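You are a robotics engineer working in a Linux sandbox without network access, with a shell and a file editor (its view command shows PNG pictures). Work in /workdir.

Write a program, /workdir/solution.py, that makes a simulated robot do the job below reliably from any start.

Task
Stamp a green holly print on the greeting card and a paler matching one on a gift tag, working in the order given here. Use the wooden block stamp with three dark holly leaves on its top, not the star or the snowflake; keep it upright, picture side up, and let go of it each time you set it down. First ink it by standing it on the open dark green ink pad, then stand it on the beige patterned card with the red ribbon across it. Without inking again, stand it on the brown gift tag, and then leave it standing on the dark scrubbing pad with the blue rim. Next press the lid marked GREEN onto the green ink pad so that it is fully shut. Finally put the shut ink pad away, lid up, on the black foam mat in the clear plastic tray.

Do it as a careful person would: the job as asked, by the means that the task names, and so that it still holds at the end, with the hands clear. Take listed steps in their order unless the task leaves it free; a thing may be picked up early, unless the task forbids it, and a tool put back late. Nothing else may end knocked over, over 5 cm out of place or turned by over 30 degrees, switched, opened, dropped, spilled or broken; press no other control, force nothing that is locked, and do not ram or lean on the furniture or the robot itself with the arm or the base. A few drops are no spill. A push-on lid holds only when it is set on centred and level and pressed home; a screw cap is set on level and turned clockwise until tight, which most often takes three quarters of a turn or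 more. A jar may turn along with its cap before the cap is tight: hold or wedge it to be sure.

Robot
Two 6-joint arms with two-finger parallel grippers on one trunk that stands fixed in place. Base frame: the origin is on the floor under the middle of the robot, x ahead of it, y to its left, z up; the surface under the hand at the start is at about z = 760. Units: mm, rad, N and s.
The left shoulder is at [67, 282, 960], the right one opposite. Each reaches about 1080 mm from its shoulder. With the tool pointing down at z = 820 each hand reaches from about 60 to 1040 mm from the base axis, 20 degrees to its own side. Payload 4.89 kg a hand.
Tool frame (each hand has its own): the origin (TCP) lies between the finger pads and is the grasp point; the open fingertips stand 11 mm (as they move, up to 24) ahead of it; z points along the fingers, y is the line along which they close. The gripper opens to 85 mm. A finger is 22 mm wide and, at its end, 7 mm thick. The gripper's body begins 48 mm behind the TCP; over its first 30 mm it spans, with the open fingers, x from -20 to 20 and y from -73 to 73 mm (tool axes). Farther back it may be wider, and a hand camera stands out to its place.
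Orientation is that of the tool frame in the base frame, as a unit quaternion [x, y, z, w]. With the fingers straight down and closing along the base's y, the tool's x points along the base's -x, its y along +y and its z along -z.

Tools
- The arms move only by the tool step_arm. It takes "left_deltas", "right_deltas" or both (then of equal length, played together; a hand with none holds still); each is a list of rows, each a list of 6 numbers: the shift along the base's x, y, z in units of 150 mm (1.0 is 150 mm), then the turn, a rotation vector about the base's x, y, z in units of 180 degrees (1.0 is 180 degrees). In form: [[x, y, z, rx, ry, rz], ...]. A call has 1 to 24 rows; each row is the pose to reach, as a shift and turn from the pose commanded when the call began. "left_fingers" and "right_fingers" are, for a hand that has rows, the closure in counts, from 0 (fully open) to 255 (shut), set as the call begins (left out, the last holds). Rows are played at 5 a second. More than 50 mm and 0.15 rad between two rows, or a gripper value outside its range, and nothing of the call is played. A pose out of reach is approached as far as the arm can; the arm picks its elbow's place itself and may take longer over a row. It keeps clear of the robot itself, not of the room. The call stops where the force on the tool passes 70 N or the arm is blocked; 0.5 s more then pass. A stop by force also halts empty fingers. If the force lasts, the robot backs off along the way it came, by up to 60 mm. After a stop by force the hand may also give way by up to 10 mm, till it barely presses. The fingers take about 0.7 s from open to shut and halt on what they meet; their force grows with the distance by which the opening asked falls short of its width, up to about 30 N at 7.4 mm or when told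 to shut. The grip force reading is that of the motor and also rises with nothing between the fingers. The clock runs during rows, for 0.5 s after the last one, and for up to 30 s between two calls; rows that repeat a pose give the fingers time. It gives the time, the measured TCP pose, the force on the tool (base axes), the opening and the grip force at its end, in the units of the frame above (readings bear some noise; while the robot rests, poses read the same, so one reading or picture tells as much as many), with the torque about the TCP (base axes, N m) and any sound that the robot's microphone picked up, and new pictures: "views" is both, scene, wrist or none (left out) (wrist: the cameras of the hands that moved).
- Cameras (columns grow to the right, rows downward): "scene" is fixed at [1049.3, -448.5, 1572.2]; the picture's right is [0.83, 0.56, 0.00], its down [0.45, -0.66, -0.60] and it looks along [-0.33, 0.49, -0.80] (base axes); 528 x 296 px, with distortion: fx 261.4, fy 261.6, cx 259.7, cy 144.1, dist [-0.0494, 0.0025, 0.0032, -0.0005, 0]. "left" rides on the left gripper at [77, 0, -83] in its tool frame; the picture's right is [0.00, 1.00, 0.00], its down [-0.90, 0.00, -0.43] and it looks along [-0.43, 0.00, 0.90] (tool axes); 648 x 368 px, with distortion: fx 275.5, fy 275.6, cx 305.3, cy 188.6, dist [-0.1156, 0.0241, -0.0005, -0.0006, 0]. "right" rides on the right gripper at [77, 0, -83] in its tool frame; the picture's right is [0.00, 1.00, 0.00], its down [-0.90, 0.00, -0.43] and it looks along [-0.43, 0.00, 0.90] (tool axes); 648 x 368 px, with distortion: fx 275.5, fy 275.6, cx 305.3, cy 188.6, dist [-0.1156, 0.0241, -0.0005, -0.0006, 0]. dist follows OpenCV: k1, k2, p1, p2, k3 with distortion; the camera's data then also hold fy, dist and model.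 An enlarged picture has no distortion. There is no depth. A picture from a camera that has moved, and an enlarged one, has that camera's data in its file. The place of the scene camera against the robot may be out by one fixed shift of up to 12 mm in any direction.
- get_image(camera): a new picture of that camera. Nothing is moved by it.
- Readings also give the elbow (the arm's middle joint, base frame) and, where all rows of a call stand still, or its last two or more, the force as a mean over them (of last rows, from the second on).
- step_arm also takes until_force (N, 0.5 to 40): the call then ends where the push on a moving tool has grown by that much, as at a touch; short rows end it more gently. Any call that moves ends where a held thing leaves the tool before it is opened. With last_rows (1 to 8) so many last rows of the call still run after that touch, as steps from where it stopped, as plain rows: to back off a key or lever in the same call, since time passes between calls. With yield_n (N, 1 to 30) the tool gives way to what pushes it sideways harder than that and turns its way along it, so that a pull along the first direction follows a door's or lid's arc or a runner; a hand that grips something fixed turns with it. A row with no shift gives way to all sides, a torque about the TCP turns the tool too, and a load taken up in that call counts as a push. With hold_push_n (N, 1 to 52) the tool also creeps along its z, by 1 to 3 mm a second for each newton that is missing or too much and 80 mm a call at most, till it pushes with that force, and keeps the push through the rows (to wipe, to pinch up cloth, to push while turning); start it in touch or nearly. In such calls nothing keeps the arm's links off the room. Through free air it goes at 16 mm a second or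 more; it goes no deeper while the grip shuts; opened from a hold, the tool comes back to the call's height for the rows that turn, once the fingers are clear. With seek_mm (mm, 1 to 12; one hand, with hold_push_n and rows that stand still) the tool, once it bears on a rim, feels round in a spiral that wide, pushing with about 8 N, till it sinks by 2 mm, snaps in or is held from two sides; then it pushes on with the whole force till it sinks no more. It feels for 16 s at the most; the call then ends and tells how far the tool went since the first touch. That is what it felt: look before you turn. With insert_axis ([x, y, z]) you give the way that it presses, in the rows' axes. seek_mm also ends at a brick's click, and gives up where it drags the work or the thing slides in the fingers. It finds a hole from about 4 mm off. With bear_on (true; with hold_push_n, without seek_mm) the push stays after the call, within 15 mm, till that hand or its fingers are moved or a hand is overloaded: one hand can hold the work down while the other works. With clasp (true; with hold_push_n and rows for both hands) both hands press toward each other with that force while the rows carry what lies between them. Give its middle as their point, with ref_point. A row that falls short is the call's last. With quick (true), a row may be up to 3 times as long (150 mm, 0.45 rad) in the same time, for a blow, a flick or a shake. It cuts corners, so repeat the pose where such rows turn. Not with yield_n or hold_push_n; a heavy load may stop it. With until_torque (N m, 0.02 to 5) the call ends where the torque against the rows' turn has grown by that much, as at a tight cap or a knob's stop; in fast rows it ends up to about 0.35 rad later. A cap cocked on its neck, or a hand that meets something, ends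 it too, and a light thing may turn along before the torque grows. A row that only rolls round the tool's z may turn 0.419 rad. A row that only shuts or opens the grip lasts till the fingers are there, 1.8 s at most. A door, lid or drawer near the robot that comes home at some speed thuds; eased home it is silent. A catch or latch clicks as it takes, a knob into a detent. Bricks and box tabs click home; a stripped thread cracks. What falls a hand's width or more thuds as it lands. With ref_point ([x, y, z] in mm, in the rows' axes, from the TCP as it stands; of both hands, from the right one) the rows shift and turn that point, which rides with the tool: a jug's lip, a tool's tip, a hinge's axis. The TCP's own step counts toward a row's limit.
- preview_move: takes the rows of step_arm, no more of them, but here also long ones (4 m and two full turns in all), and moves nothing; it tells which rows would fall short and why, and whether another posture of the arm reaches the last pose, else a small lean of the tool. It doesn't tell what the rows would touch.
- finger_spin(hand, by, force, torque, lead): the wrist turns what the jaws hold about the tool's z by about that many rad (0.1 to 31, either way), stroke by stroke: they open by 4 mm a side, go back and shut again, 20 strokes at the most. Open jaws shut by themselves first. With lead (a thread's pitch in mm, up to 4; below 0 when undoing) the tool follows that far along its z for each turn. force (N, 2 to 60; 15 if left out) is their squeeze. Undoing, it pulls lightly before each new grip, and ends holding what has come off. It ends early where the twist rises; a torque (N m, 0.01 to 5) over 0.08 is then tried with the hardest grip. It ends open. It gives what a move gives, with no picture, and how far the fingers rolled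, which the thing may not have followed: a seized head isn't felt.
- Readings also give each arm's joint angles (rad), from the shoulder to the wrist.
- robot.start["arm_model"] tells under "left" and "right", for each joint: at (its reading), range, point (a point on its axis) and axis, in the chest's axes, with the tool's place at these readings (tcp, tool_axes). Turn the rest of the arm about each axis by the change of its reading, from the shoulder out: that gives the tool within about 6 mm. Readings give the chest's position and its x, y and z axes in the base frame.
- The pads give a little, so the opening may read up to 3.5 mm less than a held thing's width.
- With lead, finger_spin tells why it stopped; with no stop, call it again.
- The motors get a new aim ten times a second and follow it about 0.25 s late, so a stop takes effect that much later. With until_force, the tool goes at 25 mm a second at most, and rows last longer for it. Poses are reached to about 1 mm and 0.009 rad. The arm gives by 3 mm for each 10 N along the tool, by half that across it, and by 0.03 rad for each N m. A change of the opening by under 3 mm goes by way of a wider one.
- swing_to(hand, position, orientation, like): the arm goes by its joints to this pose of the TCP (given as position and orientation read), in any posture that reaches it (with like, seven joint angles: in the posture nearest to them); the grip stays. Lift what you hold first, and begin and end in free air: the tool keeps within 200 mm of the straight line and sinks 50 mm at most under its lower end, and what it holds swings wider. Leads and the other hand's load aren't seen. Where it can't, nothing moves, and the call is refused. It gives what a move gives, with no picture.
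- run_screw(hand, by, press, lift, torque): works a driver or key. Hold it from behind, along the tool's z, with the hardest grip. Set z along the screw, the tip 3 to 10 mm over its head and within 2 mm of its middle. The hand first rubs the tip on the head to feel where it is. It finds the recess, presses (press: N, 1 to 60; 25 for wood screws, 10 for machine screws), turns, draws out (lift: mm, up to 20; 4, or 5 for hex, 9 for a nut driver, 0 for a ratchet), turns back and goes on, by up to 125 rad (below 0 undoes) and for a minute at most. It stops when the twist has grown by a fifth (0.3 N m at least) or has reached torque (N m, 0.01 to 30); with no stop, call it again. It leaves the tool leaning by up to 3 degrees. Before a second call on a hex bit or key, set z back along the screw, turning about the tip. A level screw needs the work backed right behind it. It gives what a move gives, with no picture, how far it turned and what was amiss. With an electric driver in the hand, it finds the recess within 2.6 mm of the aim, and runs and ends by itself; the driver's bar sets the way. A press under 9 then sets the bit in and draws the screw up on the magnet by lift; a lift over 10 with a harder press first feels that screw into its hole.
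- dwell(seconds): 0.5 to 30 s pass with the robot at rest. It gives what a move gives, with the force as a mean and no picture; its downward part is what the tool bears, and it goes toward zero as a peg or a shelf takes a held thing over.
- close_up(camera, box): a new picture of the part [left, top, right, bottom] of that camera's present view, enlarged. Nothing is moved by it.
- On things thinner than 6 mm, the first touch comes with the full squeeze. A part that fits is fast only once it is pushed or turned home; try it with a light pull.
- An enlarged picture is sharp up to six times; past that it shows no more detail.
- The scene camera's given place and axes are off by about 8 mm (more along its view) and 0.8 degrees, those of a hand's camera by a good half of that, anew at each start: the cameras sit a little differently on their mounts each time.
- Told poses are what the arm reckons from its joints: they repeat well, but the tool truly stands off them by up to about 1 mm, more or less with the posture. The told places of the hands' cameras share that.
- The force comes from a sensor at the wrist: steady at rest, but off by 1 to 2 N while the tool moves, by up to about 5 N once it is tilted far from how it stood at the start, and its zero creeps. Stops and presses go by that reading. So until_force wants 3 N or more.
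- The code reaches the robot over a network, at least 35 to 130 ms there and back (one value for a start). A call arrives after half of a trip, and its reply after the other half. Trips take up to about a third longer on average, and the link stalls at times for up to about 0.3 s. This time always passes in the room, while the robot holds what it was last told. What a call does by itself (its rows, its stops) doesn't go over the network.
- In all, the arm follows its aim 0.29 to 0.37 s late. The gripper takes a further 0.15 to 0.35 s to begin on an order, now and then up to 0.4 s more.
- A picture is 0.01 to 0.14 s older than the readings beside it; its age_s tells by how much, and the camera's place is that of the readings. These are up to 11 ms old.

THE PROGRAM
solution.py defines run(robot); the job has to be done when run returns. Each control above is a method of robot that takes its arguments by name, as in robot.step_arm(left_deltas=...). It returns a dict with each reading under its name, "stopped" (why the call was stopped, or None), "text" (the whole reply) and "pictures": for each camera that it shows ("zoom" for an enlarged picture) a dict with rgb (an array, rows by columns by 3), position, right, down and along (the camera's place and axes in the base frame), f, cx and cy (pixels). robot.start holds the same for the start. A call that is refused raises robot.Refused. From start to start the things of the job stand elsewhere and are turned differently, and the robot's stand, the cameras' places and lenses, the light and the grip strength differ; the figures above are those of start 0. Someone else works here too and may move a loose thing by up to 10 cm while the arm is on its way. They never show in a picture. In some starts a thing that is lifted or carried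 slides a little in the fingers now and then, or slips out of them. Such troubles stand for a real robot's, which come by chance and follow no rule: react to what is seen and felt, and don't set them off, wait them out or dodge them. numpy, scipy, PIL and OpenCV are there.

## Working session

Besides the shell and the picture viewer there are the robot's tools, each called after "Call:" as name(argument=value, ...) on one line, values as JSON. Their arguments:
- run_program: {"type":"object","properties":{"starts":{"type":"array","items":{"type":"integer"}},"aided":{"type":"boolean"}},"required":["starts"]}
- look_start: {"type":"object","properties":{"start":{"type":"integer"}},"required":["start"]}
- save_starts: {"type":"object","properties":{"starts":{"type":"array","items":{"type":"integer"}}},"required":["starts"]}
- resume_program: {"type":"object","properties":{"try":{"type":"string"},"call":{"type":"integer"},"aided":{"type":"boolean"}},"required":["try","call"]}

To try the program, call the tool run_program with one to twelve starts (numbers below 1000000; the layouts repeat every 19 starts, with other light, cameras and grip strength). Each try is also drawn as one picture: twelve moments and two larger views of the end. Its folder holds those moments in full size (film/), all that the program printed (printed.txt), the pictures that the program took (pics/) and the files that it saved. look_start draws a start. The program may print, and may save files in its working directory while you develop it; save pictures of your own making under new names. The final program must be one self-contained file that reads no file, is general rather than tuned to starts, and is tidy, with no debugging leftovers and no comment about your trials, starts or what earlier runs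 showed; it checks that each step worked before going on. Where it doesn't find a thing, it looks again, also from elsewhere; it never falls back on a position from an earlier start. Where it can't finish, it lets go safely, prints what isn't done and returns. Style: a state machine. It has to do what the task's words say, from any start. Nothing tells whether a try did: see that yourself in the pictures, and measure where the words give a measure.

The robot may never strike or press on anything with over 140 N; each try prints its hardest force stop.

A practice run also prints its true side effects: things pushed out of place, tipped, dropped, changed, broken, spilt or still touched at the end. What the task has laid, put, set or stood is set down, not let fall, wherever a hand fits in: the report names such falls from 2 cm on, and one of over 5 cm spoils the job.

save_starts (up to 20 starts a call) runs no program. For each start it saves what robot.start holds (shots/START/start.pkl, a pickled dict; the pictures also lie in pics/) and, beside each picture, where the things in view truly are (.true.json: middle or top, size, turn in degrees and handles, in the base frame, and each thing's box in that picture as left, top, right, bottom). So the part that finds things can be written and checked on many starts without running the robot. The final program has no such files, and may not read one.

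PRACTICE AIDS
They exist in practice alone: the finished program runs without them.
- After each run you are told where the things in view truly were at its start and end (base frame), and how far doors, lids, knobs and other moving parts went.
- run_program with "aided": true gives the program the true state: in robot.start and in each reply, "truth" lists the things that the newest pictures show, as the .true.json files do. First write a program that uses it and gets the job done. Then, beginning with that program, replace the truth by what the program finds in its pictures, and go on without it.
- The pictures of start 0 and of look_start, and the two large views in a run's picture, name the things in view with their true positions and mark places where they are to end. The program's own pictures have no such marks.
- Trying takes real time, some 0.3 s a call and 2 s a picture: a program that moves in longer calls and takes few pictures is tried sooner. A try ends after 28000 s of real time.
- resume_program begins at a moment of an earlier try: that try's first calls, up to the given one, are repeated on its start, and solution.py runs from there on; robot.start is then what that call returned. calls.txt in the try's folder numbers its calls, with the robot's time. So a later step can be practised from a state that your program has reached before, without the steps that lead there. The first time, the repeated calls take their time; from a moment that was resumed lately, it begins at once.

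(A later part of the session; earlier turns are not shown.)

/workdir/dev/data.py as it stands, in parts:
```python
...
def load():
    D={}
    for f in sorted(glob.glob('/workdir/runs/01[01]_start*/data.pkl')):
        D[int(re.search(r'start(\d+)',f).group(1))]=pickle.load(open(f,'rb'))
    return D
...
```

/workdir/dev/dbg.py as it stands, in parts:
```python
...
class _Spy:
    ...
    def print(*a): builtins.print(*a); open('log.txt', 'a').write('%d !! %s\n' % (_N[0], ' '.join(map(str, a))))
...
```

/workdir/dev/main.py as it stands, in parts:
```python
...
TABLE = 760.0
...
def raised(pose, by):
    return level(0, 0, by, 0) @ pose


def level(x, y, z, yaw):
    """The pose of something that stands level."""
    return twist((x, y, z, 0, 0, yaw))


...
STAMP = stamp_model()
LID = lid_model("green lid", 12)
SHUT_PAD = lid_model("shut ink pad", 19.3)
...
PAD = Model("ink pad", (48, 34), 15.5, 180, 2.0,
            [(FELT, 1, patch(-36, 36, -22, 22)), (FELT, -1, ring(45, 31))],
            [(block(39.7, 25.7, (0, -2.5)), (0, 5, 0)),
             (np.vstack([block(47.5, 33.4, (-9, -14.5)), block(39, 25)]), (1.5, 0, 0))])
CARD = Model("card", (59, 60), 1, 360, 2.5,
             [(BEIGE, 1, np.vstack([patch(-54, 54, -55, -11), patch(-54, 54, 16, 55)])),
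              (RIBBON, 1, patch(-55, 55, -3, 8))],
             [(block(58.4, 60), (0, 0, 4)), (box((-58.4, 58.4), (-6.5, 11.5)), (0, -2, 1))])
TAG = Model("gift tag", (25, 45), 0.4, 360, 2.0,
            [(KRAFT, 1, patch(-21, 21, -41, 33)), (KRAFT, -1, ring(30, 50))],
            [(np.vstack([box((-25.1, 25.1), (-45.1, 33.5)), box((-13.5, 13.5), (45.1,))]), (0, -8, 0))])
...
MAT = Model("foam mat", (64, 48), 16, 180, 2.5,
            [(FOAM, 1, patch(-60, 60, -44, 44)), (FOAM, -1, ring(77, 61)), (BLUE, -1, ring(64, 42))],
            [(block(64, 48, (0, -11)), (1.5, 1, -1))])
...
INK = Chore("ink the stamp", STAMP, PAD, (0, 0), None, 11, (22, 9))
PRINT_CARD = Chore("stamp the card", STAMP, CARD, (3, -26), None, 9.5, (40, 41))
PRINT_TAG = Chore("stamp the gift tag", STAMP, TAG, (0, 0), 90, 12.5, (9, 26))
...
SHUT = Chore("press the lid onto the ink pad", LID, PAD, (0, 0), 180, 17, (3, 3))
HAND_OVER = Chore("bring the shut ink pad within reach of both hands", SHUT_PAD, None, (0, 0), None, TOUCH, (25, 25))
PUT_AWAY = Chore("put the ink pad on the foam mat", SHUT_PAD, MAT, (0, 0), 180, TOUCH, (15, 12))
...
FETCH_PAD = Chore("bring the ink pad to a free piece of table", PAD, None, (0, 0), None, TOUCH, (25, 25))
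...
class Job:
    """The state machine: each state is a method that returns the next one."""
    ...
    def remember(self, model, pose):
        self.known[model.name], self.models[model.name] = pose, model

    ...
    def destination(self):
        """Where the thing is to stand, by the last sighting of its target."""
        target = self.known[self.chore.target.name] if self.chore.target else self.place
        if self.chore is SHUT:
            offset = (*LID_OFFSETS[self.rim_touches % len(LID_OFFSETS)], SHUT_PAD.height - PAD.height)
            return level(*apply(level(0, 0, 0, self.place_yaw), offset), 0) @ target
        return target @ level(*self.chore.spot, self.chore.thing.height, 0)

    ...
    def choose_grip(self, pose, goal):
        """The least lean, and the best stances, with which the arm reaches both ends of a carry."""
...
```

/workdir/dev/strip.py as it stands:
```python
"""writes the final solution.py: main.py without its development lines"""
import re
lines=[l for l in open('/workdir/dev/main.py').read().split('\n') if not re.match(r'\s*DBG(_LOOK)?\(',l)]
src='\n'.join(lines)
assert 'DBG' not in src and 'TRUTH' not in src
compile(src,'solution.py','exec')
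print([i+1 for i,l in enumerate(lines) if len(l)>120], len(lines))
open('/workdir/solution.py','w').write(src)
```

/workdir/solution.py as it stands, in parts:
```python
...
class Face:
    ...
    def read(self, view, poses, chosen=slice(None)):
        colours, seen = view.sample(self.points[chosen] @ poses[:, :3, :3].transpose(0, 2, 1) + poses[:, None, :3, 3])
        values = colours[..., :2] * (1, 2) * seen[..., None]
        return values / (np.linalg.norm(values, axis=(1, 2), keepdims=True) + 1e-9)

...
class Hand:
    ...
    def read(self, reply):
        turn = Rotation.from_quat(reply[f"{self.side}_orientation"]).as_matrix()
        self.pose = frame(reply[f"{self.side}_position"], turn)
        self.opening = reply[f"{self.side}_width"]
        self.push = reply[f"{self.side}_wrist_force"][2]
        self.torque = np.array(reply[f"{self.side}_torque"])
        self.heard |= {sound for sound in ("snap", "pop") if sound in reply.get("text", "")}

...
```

Call:
resume_program(try="048_start117", call=204, aided=true)

```text
start 117: the program ran to its end; ended at 795 s after 700 calls; force stops 0; side effects: none; picture: runs/061_start117/film.png
truly, at the start (base frame, mm): holly stamp middle [731.0, 241.0, 772.0], turned 7.0 degrees; green ink pad middle [913.0, 200.0, 768.0], turned -13.0 degrees; acetate card front middle [895.0, -82.0, 761.0], turned -137.0 degrees; kraft gift tag middle [725.0, 49.0, 760.0], turned 134.0 degrees; stamp scrubbing pad middle [561.0, 22.0, 767.0], turned -172.0 degrees; black foam stamping mat middle [855.0, -285.0, 770.0], turned -103.0 degrees; felt ink blender middle [582.0, 350.0, 793.0], turned -90.0 degrees; stamping platform lid middle [730.0, 390.0, 780.0], turned to -0.2 degrees (shut 0.0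, open 115.0); greeting cling stamp middle [725.0, 390.0, 775.0], turned -90.0 degrees; eraser middle [580.0, 440.0, 766.0], turned -70.0 degrees; cream gift tag middle [585.0, -140.0, 760.0], turned 7.0 degrees; stamping platform middle [730.0, 390.0, 772.0], turned -90.0 degrees; scalloped stamp block middle [430.0, -150.0, 772.0], turned -90.0 degrees; embossing machine crank middle [775.0, 556.0, 906.0], turned to 0.0 degrees (shut 0.0, open 360.0); snowflake stamp middle [450.0, 350.0, 772.0], turned -90.0 degrees; star stamp middle [450.0, 250.0, 772.0], turned -90.0 degrees
truly, at the end (base frame, mm): holly stamp middle [560.0, 23.0, 787.0], turned 7.0 degrees; green ink pad middle [914.0, 204.0, 768.0], turned -16.0 degrees; acetate card front middle [894.0, -91.0, 761.0], turned -137.0 degrees; kraft gift tag middle [727.0, 58.0, 760.0], turned 134.0 degrees; stamp scrubbing pad middle [561.0, 22.0, 767.0], turned -172.0 degrees; black foam stamping mat middle [855.0, -285.0, 770.0], turned -103.0 degrees; green ink pad lid middle [790.0, 120.0, 766.0], turned -16.0 degrees; square stamp block middle [690.0, 165.0, 766.0], turned -99.0 degrees; scrap card sheet middle [895.0, -56.0, 760.0], turned -92.0 degrees; gold border sticker middle [755.0, -88.0, 761.0], turned -75.0 degrees; silver gem sticker middle [746.0, -87.0, 761.0], turned -13.0 degrees; gem sticker sheet middle [737.0, -91.0, 760.0], turned -75.0 degrees; silver gem sticker middle [736.0, -93.0, 761.0], turned 47.0 degrees; silver gem sticker middle [750.0, -102.0, 761.0], turned -53.0 degrees; silver gem sticker middle [739.0, -106.0, 761.0], turned 27.0 degrees; silver gem sticker middle [755.0, -117.0, 761.0], turned -93.0 degrees
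truly, parts that move: stamping platform lid turns from 0 (shut) to 115 (open) degrees: -0.2 at the start, -0.2 to -0.2 on the way, -0.2 at the end; embossing machine crank turns from 0 (shut) to 360 (open) degrees: 0 at the start, 0 to 0 on the way, 0 at the end; stamp cleaner pump slides from 0 (shut) to 6 (open) mm: -0 at the start, -0 to -0 on the way, -0 at the end
STATE [('green ink pa', [856.0, 142.0, 766.0], -17.0, 0)]
Setback: a finger met something on the way to the green lid
REACHED SHUT
STATE [('green ink pa', [914.0, 202.0, 768.0], -15.0, 0), ('green ink pa', [790.0, 119.0, 766.0], -15.0, 0)]
STATE [('green ink pa', [894.0, 145.0, 772.0], -15.0, 10)]
Setback: the lid cannot be gripped squarely where it lies
REACHED SHUT
STATE [('green ink pa', [915.0, 204.0, 768.0], -16.0, 0), ('green ink pa', [790.0, 119.0, 766.0], -15.0, 0)]
STATE [('green ink pa', [822.0, 215.0, 772.0], -5.0, 7)]
Setback: the lid cannot be gripped squarely where it lies
REACHED SHUT
STATE [('green ink pa', [915.0, 204.0, 768.0], -16.0, 0), ('green ink pa', [790.0, 119.0, 766.0], -16.0, 0)]
STATE [('green ink pa', [879.0, 147.0, 775.0], 18.0, 10)]
Setback: the lid cannot be gripped squarely where it lies
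REACHED SHUT
STATE [('green ink pa', [915.0, 204.0, 768.0], -16.0, 0), ('green ink pa', [790.0, 119.0, 766.0], -16.0, 0)]
STATE [('green ink pa', [850.0, 170.0, 774.0], 40.0, 10)]
Setback: the lid cannot be gripped squarely where it lies
REACHED SHUT
STATE [('green ink pa', [915.0, 204.0, 768.0], -16.0, 0), ('green ink pa', [791.0, 119.0, 766.0], -15.0, 0)]
STATE [('green ink pa', [842.0, 187.0, 774.0], -99.0, 14)]
Setback: the lid cannot be gripped squarely where it lies
REACHED SHUT
STATE [('green ink pa', [914.0, 204.0, 768.0], -16.0, 0), ('green ink pa', [790.0, 120.0, 766.0], -16.0, 0)]
```

```bash
cd /workdir && grep -n "STATE.*857" runs/060_start117/log.txt | cut -c1-80; head -3 runs/060_start117/calls.txt; tail -2 runs/060_start117/calls.txt; tail -1 runs/060_start117/log.txt | cut -c1-40
```

```text
124:128 !! STATE [('green ink pa', [857.0, 147.0, 770.0], -14.0, 6)]
1 2.5 s step_arm
2 4.8 s step_arm
3 4.9 s get_image
660 658.2 s step_arm
661 658.2 s get_image
456 !! STATE [('green ink pa', [914.0, 2
```

```bash
cd /workdir && python3 dev/res.py 060_start117 128 'SHUT,' 'green lid' 'job.chores=[SHUT,HAND_OVER]'; python3 -m py_compile solution.py
```

```text
dict_keys(['holly stamp', 'green lid', 'ink pad', 'card', 'gift tag', 'scrubbing pad'])
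```

Call:
resume_program(try="060_start117", call=332, aided=true)

```text
start 117: the program ran to its end; ended at 424 s after 137 calls; force stops 0; side effects: none; picture: runs/062_start117/film.png
truly, at the start (base frame, mm): holly stamp middle [731.0, 241.0, 772.0], turned 7.0 degrees; green ink pad middle [913.0, 200.0, 768.0], turned -13.0 degrees; acetate card front middle [895.0, -82.0, 761.0], turned -137.0 degrees; kraft gift tag middle [725.0, 49.0, 760.0], turned 134.0 degrees; stamp scrubbing pad middle [561.0, 22.0, 767.0], turned -172.0 degrees; black foam stamping mat middle [855.0, -285.0, 770.0], turned -103.0 degrees; felt ink blender middle [582.0, 350.0, 793.0], turned -90.0 degrees; stamping platform lid middle [730.0, 390.0, 780.0], turned to -0.2 degrees (shut 0.0, open 115.0); greeting cling stamp middle [725.0, 390.0, 775.0], turned -90.0 degrees; eraser middle [580.0, 440.0, 766.0], turned -70.0 degrees; cream gift tag middle [585.0, -140.0, 760.0], turned 7.0 degrees; stamping platform middle [730.0, 390.0, 772.0], turned -90.0 degrees; scalloped stamp block middle [430.0, -150.0, 772.0], turned -90.0 degrees; embossing machine crank middle [775.0, 556.0, 906.0], turned to 0.0 degrees (shut 0.0, open 360.0); snowflake stamp middle [450.0, 350.0, 772.0], turned -90.0 degrees; star stamp middle [450.0, 250.0, 772.0], turned -90.0 degrees
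truly, at the end (base frame, mm): holly stamp middle [560.0, 23.0, 787.0], turned 7.0 degrees; green ink pad middle [585.0, 182.0, 768.0], turned -23.0 degrees; acetate card front middle [893.0, -97.0, 761.0], turned -135.0 degrees; kraft gift tag middle [726.0, 51.0, 760.0], turned 134.0 degrees; stamp scrubbing pad middle [561.0, 22.0, 767.0], turned -172.0 degrees; black foam stamping mat middle [855.0, -285.0, 770.0], turned -103.0 degrees; green ink pad lid middle [585.0, 182.0, 773.0], turned -23.0 degrees; square stamp block middle [690.0, 165.0, 766.0], turned -99.0 degrees; star stamp middle [450.0, 250.0, 772.0], turned -90.0 degrees; felt ink blender middle [582.0, 350.0, 793.0], turned -90.0 degrees; snowflake stamp middle [450.0, 350.0, 772.0], turned -90.0 degrees; stamping platform lid middle [730.0, 390.0, 780.0], turned to -0.2 degrees (shut 0.0, open 115.0); greeting cling stamp middle [725.0, 390.0, 775.0], turned -90.0 degrees; white card blank middle [603.0, -385.0, 760.0], turned 1.0 degrees; stamping platform middle [730.0, 390.0, 772.0], turned -90.0 degrees; eraser middle [580.0, 440.0, 766.0], turned -70.0 degrees
truly, parts that move: stamping platform lid turns from 0 (shut) to 115 (open) degrees: -0.2 at the start, -0.2 to -0.2 on the way, -0.2 at the end; embossing machine crank turns from 0 (shut) to 360 (open) degrees: 0 at the start, 0 to 0 on the way, 0 at the end; stamp cleaner pump slides from 0 (shut) to 6 (open) mm: -0 at the start, -0 to -0 on the way, -0 at the end
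Setback: the lid cannot be gripped squarely where it lies
```

```bash
cd /workdir && python3 - <<'EOF'
import glob,json,numpy as np,collections
R=collections.defaultdict(dict)
for d in glob.glob('shots/*'):
    s=int(d.split('/')[-1])
    for f in glob.glob(d+'/**/*.true.json',recursive=True)+glob.glob('pics/*%d*.true.json'%s)[:0]:
        t=json.load(open(f)); t=t if isinstance(t,list) else t.get('things') or list(t.values())[0]
        for x in t:
            if isinstance(x,dict) and 'centre' in x: R[s%19][x['name']]=(x['centre'][:2],x.get('yaw'))
for k in sorted(R):
    r=R[k]; c=np.array(r['acetate card front'][0]); o=np.round((c-(895,-82))/50)*50
    print(k,o,*[(n[:6],(np.array(r[n][0])-o).astype(int).tolist(),r[n][1]) for n in ('holly stamp','green ink pad','green ink pad lid','kraft gift tag','stamp scrubbing pad') if n in r])
EOF
ls shots | wc -l; ls shots/0
```

```text
0 [50. 50.] ('holly ', [588, 282], -83.0) ('green ', [905, 164], -90.0) ('kraft ', [705, 39], -88.0) ('stamp ', [601, -15], 100.0)
1 [0. 0.] ('holly ', [572, 113], 93.0) ('green ', [936, 176], 40.0) ('kraft ', [732, -10], 77.0) ('stamp ', [562, 11], -178.0)
2 [-50.  50.] ('holly ', [792, 256], 120.0) ('green ', [947, 151], 89.0) ('kraft ', [566, 151], -82.0) ('stamp ', [644, 42], 8.0)
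3 [0. 0.] ('holly ', [731, 241], 7.0) ('green ', [913, 200], -13.0) ('kraft ', [725, 49], 134.0) ('stamp ', [561, 22], -172.0)
4 [ 0. 50.] ('holly ', [838, 268], 0.0) ('green ', [920, 170], -90.0) ('kraft ', [636, 70], -104.0) ('stamp ', [563, -43], 179.0)
5 [0. 0.] ('holly ', [641, 241], 107.0) ('green ', [916, 194], -53.0) ('green ', [800, 160], -90.0) ('kraft ', [573, 147], 19.0) ('stamp ', [569, -11], -74.0)
6 [ 0. 50.] ('holly ', [794, 269], 42.0) ('green ', [943, 183], -29.0) ('kraft ', [720, 30], 0.0) ('stamp ', [641, 3], 96.0)
7 [-50.   0.] ('holly ', [572, 203], 6.0) ('green ', [943, 166], -2.0) ('kraft ', [720, 30], 0.0) ('stamp ', [603, -6], -156.0)
8 [-50.   0.] ('holly ', [612, 208], 21.0) ('green ', [890, 185], -97.0) ('kraft ', [720, 30], 0.0) ('stamp ', [580, 20], -55.0)
9 [0. 0.] ('holly ', [755, 46], 28.0) ('green ', [915, 160], 161.0) ('green ', [800, 160], -90.0) ('kraft ', [658, -166], -10.0) ('stamp ', [644, 28], 90.0)
10 [0. 0.] ('holly ', [615, 263], 57.0) ('green ', [900, 156], -111.0) ('green ', [800, 160], -90.0) ('kraft ', [670, 65], 178.0) ('stamp ', [560, 71], 61.0)
11 [-50.   0.] ('holly ', [561, 170], 163.0) ('green ', [913, 157], -132.0) ('kraft ', [724, 8], -145.0) ('stamp ', [589, 41], 178.0)
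12 [-50.   0.] ('holly ', [782, 248], -100.0) ('green ', [920, 170], -90.0) ('kraft ', [720, 30], 0.0) ('stamp ', [633, -6], -96.0)
13 [-50. -50.] ('holly ', [672, 244], -78.0) ('green ', [945, 187], -121.0) ('green ', [800, 160], -90.0) ('kraft ', [579, -30], 93.0) ('stamp ', [574, 130], -76.0)
14 [-50. -50.] ('holly ', [603, 270], -52.0) ('green ', [947, 193], 160.0) ('kraft ', [608, 143], 5.0) ('stamp ', [633, 12], -99.0)
15 [-50.   0.] ('holly ', [569, 220], -112.0) ('green ', [929, 214], 0.0) ('kraft ', [658, -99], -26.0) ('stamp ', [609, 61], 179.0)
16 [0. 0.] ('holly ', [693, 244], 142.0) ('green ', [931, 194], 71.0) ('kraft ', [708, 12], -104.0) ('stamp ', [561, 4], 29.0)
17 [0. 0.] ('holly ', [644, 259], 112.0) ('green ', [911, 186], 78.0) ('kraft ', [729, 39], -87.0) ('stamp ', [616, -16], -91.0)
18 [-50.  50.] ('holly ', [702, 269], 130.0) ('green ', [920, 170], -90.0) ('green ', [800, 160], -90.0) ('kraft ', [647, -35], 121.0) ('stamp ', [565, 94], -14.0)
19
pics
start.pkl
```

```bash
cd /workdir && cat dev/main.py dev/dbg.py > solution.py && cat >> solution.py <<'EOF'

def run(robot):
    job=Job(robot)
    class V:
        def clutter(s,p,free=None): return np.zeros(p.shape[:2])
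    for n in ('holly stamp','ink pad','card','gift tag','scrubbing pad','green lid','shut ink pad','foam mat',None): job.views[n]=V()
    job.setbacks[PRINT_TAG.text]=1
    def case(chore,pose,side='left'):
        job.hand=job.hands[side]; job.chores=[chore]
        try: l,y,p=job.choose_grip(pose,job.destination()); return '%d'%l
        except Setback: return 'NO'
    for o in ((50,0),(0,-50),(50,-50)):
        def at(m,x,y,yaw,z=0): return level(x+o[0],y+o[1],TABLE+m.height+z,yaw)
        job.remember(CARD,at(CARD,895,-82,-137)); job.remember(MAT,at(MAT,855,-285,167)); job.remember(TAG,at(TAG,658,-166,-10)); job.place=level(580,160,TABLE,0)
        out=[]
        for px,py,yaw in ((947,151,89),(947,151,45),(947,151,0),(920,170,-90)):
            job.remember(PAD,at(PAD,px,py,yaw))
            out.append((px,yaw,case(INK,at(STAMP,838,268,0)),case(SHUT,at(LID,800,160,-90)),case(HAND_OVER,at(SHUT_PAD,px,py,yaw)),case(FETCH_PAD,at(PAD,px,py,yaw))))
        print(o,'card',case(PRINT_CARD,at(STAMP,947,151,-10,15)),'tag',case(PRINT_TAG,raised(job.known['card']@level(3,-26,24,0),0)),'mat',case(PUT_AWAY,level(580,160,779,20),'right'),out)
EOF
```

```text
(no output)
```

Call:
run_program(starts=[0], aided=true)

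```text
start 0: the program ran to its end; ended at 47 s after 921 calls; force stops 0; side effects: none; picture: runs/063_start0/film.png
truly, at the start (base frame, mm): holly stamp middle [638.0, 332.0, 772.0], turned -83.0 degrees; green ink pad middle [955.0, 214.0, 768.0], turned -90.0 degrees; acetate card front middle [945.0, -32.0, 761.0], turned -137.0 degrees; kraft gift tag middle [755.0, 89.0, 760.0], turned -88.0 degrees; stamp scrubbing pad middle [651.0, 35.0, 767.0], turned 100.0 degrees; black foam stamping mat middle [905.0, -235.0, 770.0], turned -103.0 degrees; star stamp middle [500.0, 300.0, 772.0], turned -90.0 degrees; felt ink blender middle [632.0, 400.0, 793.0], turned -90.0 degrees; snowflake stamp middle [500.0, 400.0, 772.0], turned -90.0 degrees; white card blank middle [653.0, -335.0, 760.0], turned 1.0 degrees; eraser middle [630.0, 490.0, 766.0], turned -70.0 degrees; cream gift tag middle [635.0, -90.0, 760.0], turned 7.0 degrees; scalloped stamp block middle [480.0, -100.0, 772.0], turned -90.0 degrees; square stamp block middle [740.0, 215.0, 766.0], turned -99.0 degrees; stamping platform lid middle [780.0, 440.0, 780.0], turned to -0.2 degrees (shut 0.0, open 115.0); greeting cling stamp middle [775.0, 440.0, 775.0], turned -90.0 degrees
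truly, at the end (base frame, mm): holly stamp middle [638.0, 332.0, 772.0], turned -83.0 degrees; green ink pad middle [955.0, 214.0, 768.0], turned -90.0 degrees; acetate card front middle [945.0, -32.0, 761.0], turned -137.0 degrees; kraft gift tag middle [755.0, 89.0, 760.0], turned -88.0 degrees; stamp scrubbing pad middle [651.0, 35.0, 767.0], turned 100.0 degrees; black foam stamping mat middle [905.0, -235.0, 770.0], turned -103.0 degrees; star stamp middle [500.0, 300.0, 772.0], turned -90.0 degrees; felt ink blender middle [632.0, 400.0, 793.0], turned -90.0 degrees; snowflake stamp middle [500.0, 400.0, 772.0], turned -90.0 degrees; white card blank middle [653.0, -335.0, 760.0], turned 1.0 degrees; eraser middle [630.0, 490.0, 766.0], turned -70.0 degrees; cream gift tag middle [635.0, -90.0, 760.0], turned 7.0 degrees; scalloped stamp block middle [480.0, -100.0, 772.0], turned -90.0 degrees; square stamp block middle [740.0, 215.0, 766.0], turned -99.0 degrees; stamping platform lid middle [780.0, 440.0, 780.0], turned to -0.2 degrees (shut 0.0, open 115.0); greeting cling stamp middle [775.0, 440.0, 775.0], turned -90.0 degrees
truly, parts that move: stamping platform lid turns from 0 (shut) to 115 (open) degrees: -0.2 at the start, -0.2 to -0.2 on the way, -0.2 at the end
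(50, 0) card 24 tag 36 mat 0 [(947, 89, '18', 'NO', 'NO', 'NO'), (947, 45, '18', 'NO', 'NO', 'NO'), (947, 0, '18', '24', '18', '18'), (920, -90, '12', 'NO', '24', '24')]
(0, -50) card 18 tag 30 mat 0 [(947, 89, '12', '24', '24', '24'), (947, 45, '12', '24', '18', '18'), (947, 0, '12', '18', '12', '12'), (920, -90, '0', '12', '0', '0')]
(50, -50) card 30 tag 30 mat 0 [(947, 89, '24', 'NO', 'NO', 'NO'), (947, 45, '24', 'NO', 'NO', 'NO'), (947, 0, '24', 'NO', '24', '24'), (920, -90, '12', 'NO', 'NO', 'NO')]
```

```bash
cd /workdir && python3 dev/strip.py
```

```text
[] 1338
```

```bash
cd /workdir && (python3 -m pyflakes solution.py || python3 - <<'EOF'
import ast,re
src=open('/workdir/solution.py').read(); t=ast.parse(src)
for f in ast.walk(t):
    if isinstance(f,ast.FunctionDef):
        st={n.id for n in ast.walk(f) if isinstance(n,ast.Name) and isinstance(n.ctx,ast.Store)}|{a.arg for a in f.args.args}
        ld={n.id for n in ast.walk(f) if isinstance(n,ast.Name) and isinstance(n.ctx,ast.Load)}
        u=st-ld-{'_'}
        if u: print(f.name,u)
        if len(re.findall(r'\b'+f.name+r'\b',src))<2: print('unused def',f.name)
for n in t.body:
    if isinstance(n,ast.Assign):
        for x in ast.walk(n.targets[0]):
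            if isinstance(x,ast.Name) and len(re.findall(r'\b'+x.id+r'\b',src))<2: print('unused const',x.id)
EOF
); grep -n -i "trial\|start [0-9]\|debug\|truth\|open(" solution.py; sed -n '/^def grip_pose/,/^class Job/p' solution.py | head -5; sed -n '/^DABS/,/^PARKED/p' solution.py
```

```text
1303:    def reopen(self):
def grip_pose(model, lean, height):
    """The tool's pose, in a thing's frame, for gripping it across its width at a height over its foot."""
    sine, cosine = np.sin(np.radians(lean)), np.cos(np.radians(lean))
    over_foot = height + fingertip(2 * model.half[1]) * cosine + 11 * sine
    return tool_pose(-12 * sine, 0, over_foot - model.height, 0, lean)
DABS = 3                     # each time that the stamp is stood on the felt, it takes up more ink
FAINTEST_PRINT = 0.05        # the least step in log brightness that counts as a print

# Where the lid is tried if it keeps coming down on the rim: ahead and to the left, as the hand sees it.
LID_OFFSETS = [(0.6, 0), (2, 0), (-0.9, 0), (0.6, 1.4), (0.6, -1.4), (3.2, 0), (0.6, 0)]

PAST_LID = 40                # from this much farther on, the camera sees the pad under the held lid
SHARED, SHARED_HALF = level(540, 60, TABLE, 0), (180, 200)      # the part of the table that both hands reach

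# For each thing that is picked up: how far over its foot the fingertips are sent (below 0: till they feel
# the table), the highest at which they still hold it, and the opening to pass it.
# The shut pad is held by its lid alone, since a squeeze across the joint can spring it open.
Grip = namedtuple("Grip", "height highest opening")
GRIPS = {STAMP.name: Grip(6, 16, 53), SHUT_PAD.name: Grip(8, 14, 75),
         PAD.name: Grip(-6, 3, 77), LID.name: Grip(-6, 5.5, 77)}
# The same for a thing that lies, or may have fallen, on something other than the bare table.
HIGH_GRIPS = {**GRIPS, SHUT_PAD.name: Grip(10, 15, 75), PAD.name: Grip(0.5, 3, 77), LID.name: Grip(0.5, 8.5, 77)}

FINGER_ROOM = 22             # the gap that a finger needs beside a thing
LOOKOUTS = {"left": [(520, 200, 1020, 0, -5), (600, 20, 990, -25, 0), (760, 130, 960, -70, 0),
                     (720, 170, 1020, 0, 5), (760, 200, 960, 65, 0)],
            "right": [(560, -20, 1000, 20, 0), (700, -160, 1000, 0, 5), (720, -200, 960, 60, 0),
                      (720, -160, 960, -50, 0)]}
PARKED = {"left": (480, 400, 1050, 0), "right": (480, -400, 1050, 0)}
python3.13: No module named pyflakes
```

```bash
cd /workdir && sed -i 's/(0.6, -1.4), (3.2, 0), (0.6, 0)\]/(0.6, -1.4), (3.2, 0)]/' dev/main.py && python3 dev/strip.py && cat > dev/prints2.py <<'EOF'
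"""montage of the print close-ups of runs without a log"""
import sys,glob,re,json,cv2,numpy as np
ims=[]
for d in sorted(sum((glob.glob('/workdir/runs/%s*'%p) for p in sys.argv[1:]),[])):
    fs=sorted((f for f in glob.glob(d+'/pics/*.png') if 'scene' not in f),key=lambda f:int(re.search(r'/(\d+)_[a-z]+\.png',f).group(1)))
    s=''.join('z' if 'zoom' in f else 'w' for f in fs)
    pos=lambda f:np.array(json.load(open(f[:-4]+'.json'))['position'])
    hits=[m.start()+4 for m in re.finditer('(?=zwwwz)',s)]
    hits=[h for h in hits if np.allclose(pos(fs[h-1]),pos(fs[h-2]),atol=.5) and pos(fs[h-2])[2]-pos(fs[h-3])[2]>3 and pos(fs[h])[2]<900]
    for h in (hits+[None,None])[:max(2,len(hits))]:
        im=cv2.resize(cv2.imread(fs[h]),(216,123),interpolation=cv2.INTER_AREA) if h else np.zeros((123,216,3),np.uint8)
        im=cv2.convertScaleAbs(im,alpha=1.4); cv2.putText(im,d.split('start')[-1],(2,14),0,.5,(0,255,255)); ims.append(im)
    if len(hits)!=2: print(d,len(hits))
while len(ims)%6: ims.append(ims[0]*0)
cv2.imwrite('/workdir/view/a.png',np.vstack([np.hstack(ims[i:i+6]) for i in range(0,len(ims),6)]))
EOF
python3 dev/prints2.py 057
```

```text
[] 1338
/workdir/runs/057_start210 1
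/workdir/runs/057_start211 0
/workdir/runs/057_start212 1
/workdir/runs/057_start213 0
/workdir/runs/057_start214 1
/workdir/runs/057_start215 1
/workdir/runs/057_start216 0
/workdir/runs/057_start217 0
/workdir/runs/057_start218 1
/workdir/runs/057_start219 1
/workdir/runs/057_start220 0
/workdir/runs/057_start221 0
```

View /workdir/view/a.png

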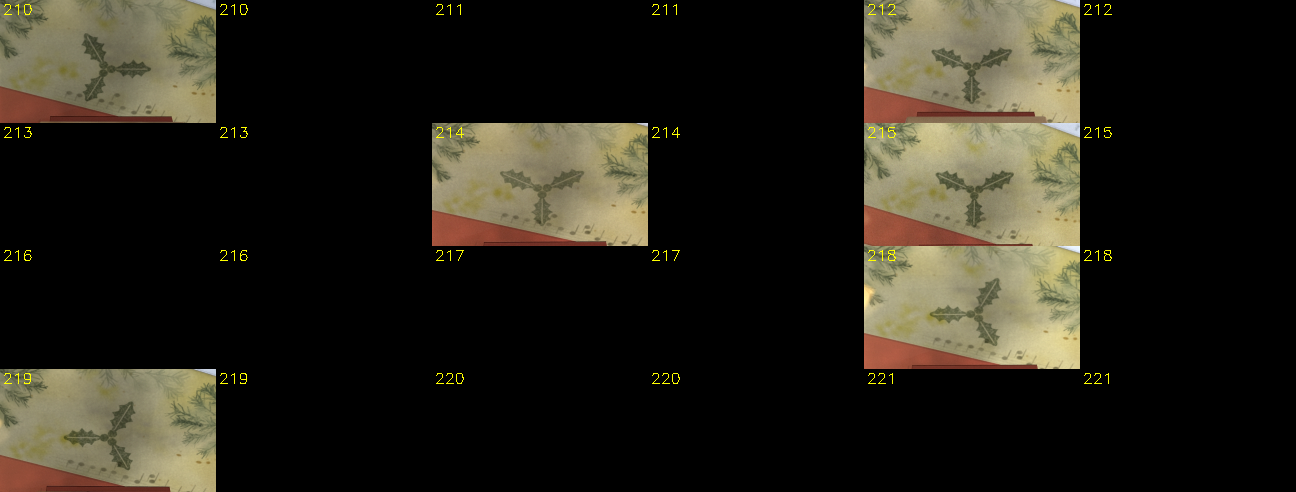

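```bash
cd /workdir && sed -i 's/\[2\]<900\]/[2]<940]/' dev/prints2.py && python3 dev/prints2.py 057; md5sum solution.py; tail -5 solution.py
```

```text
47221a9a88df7add09238ae7037e5430  solution.py
        return None


def run(robot):
    Job(robot).run()
```

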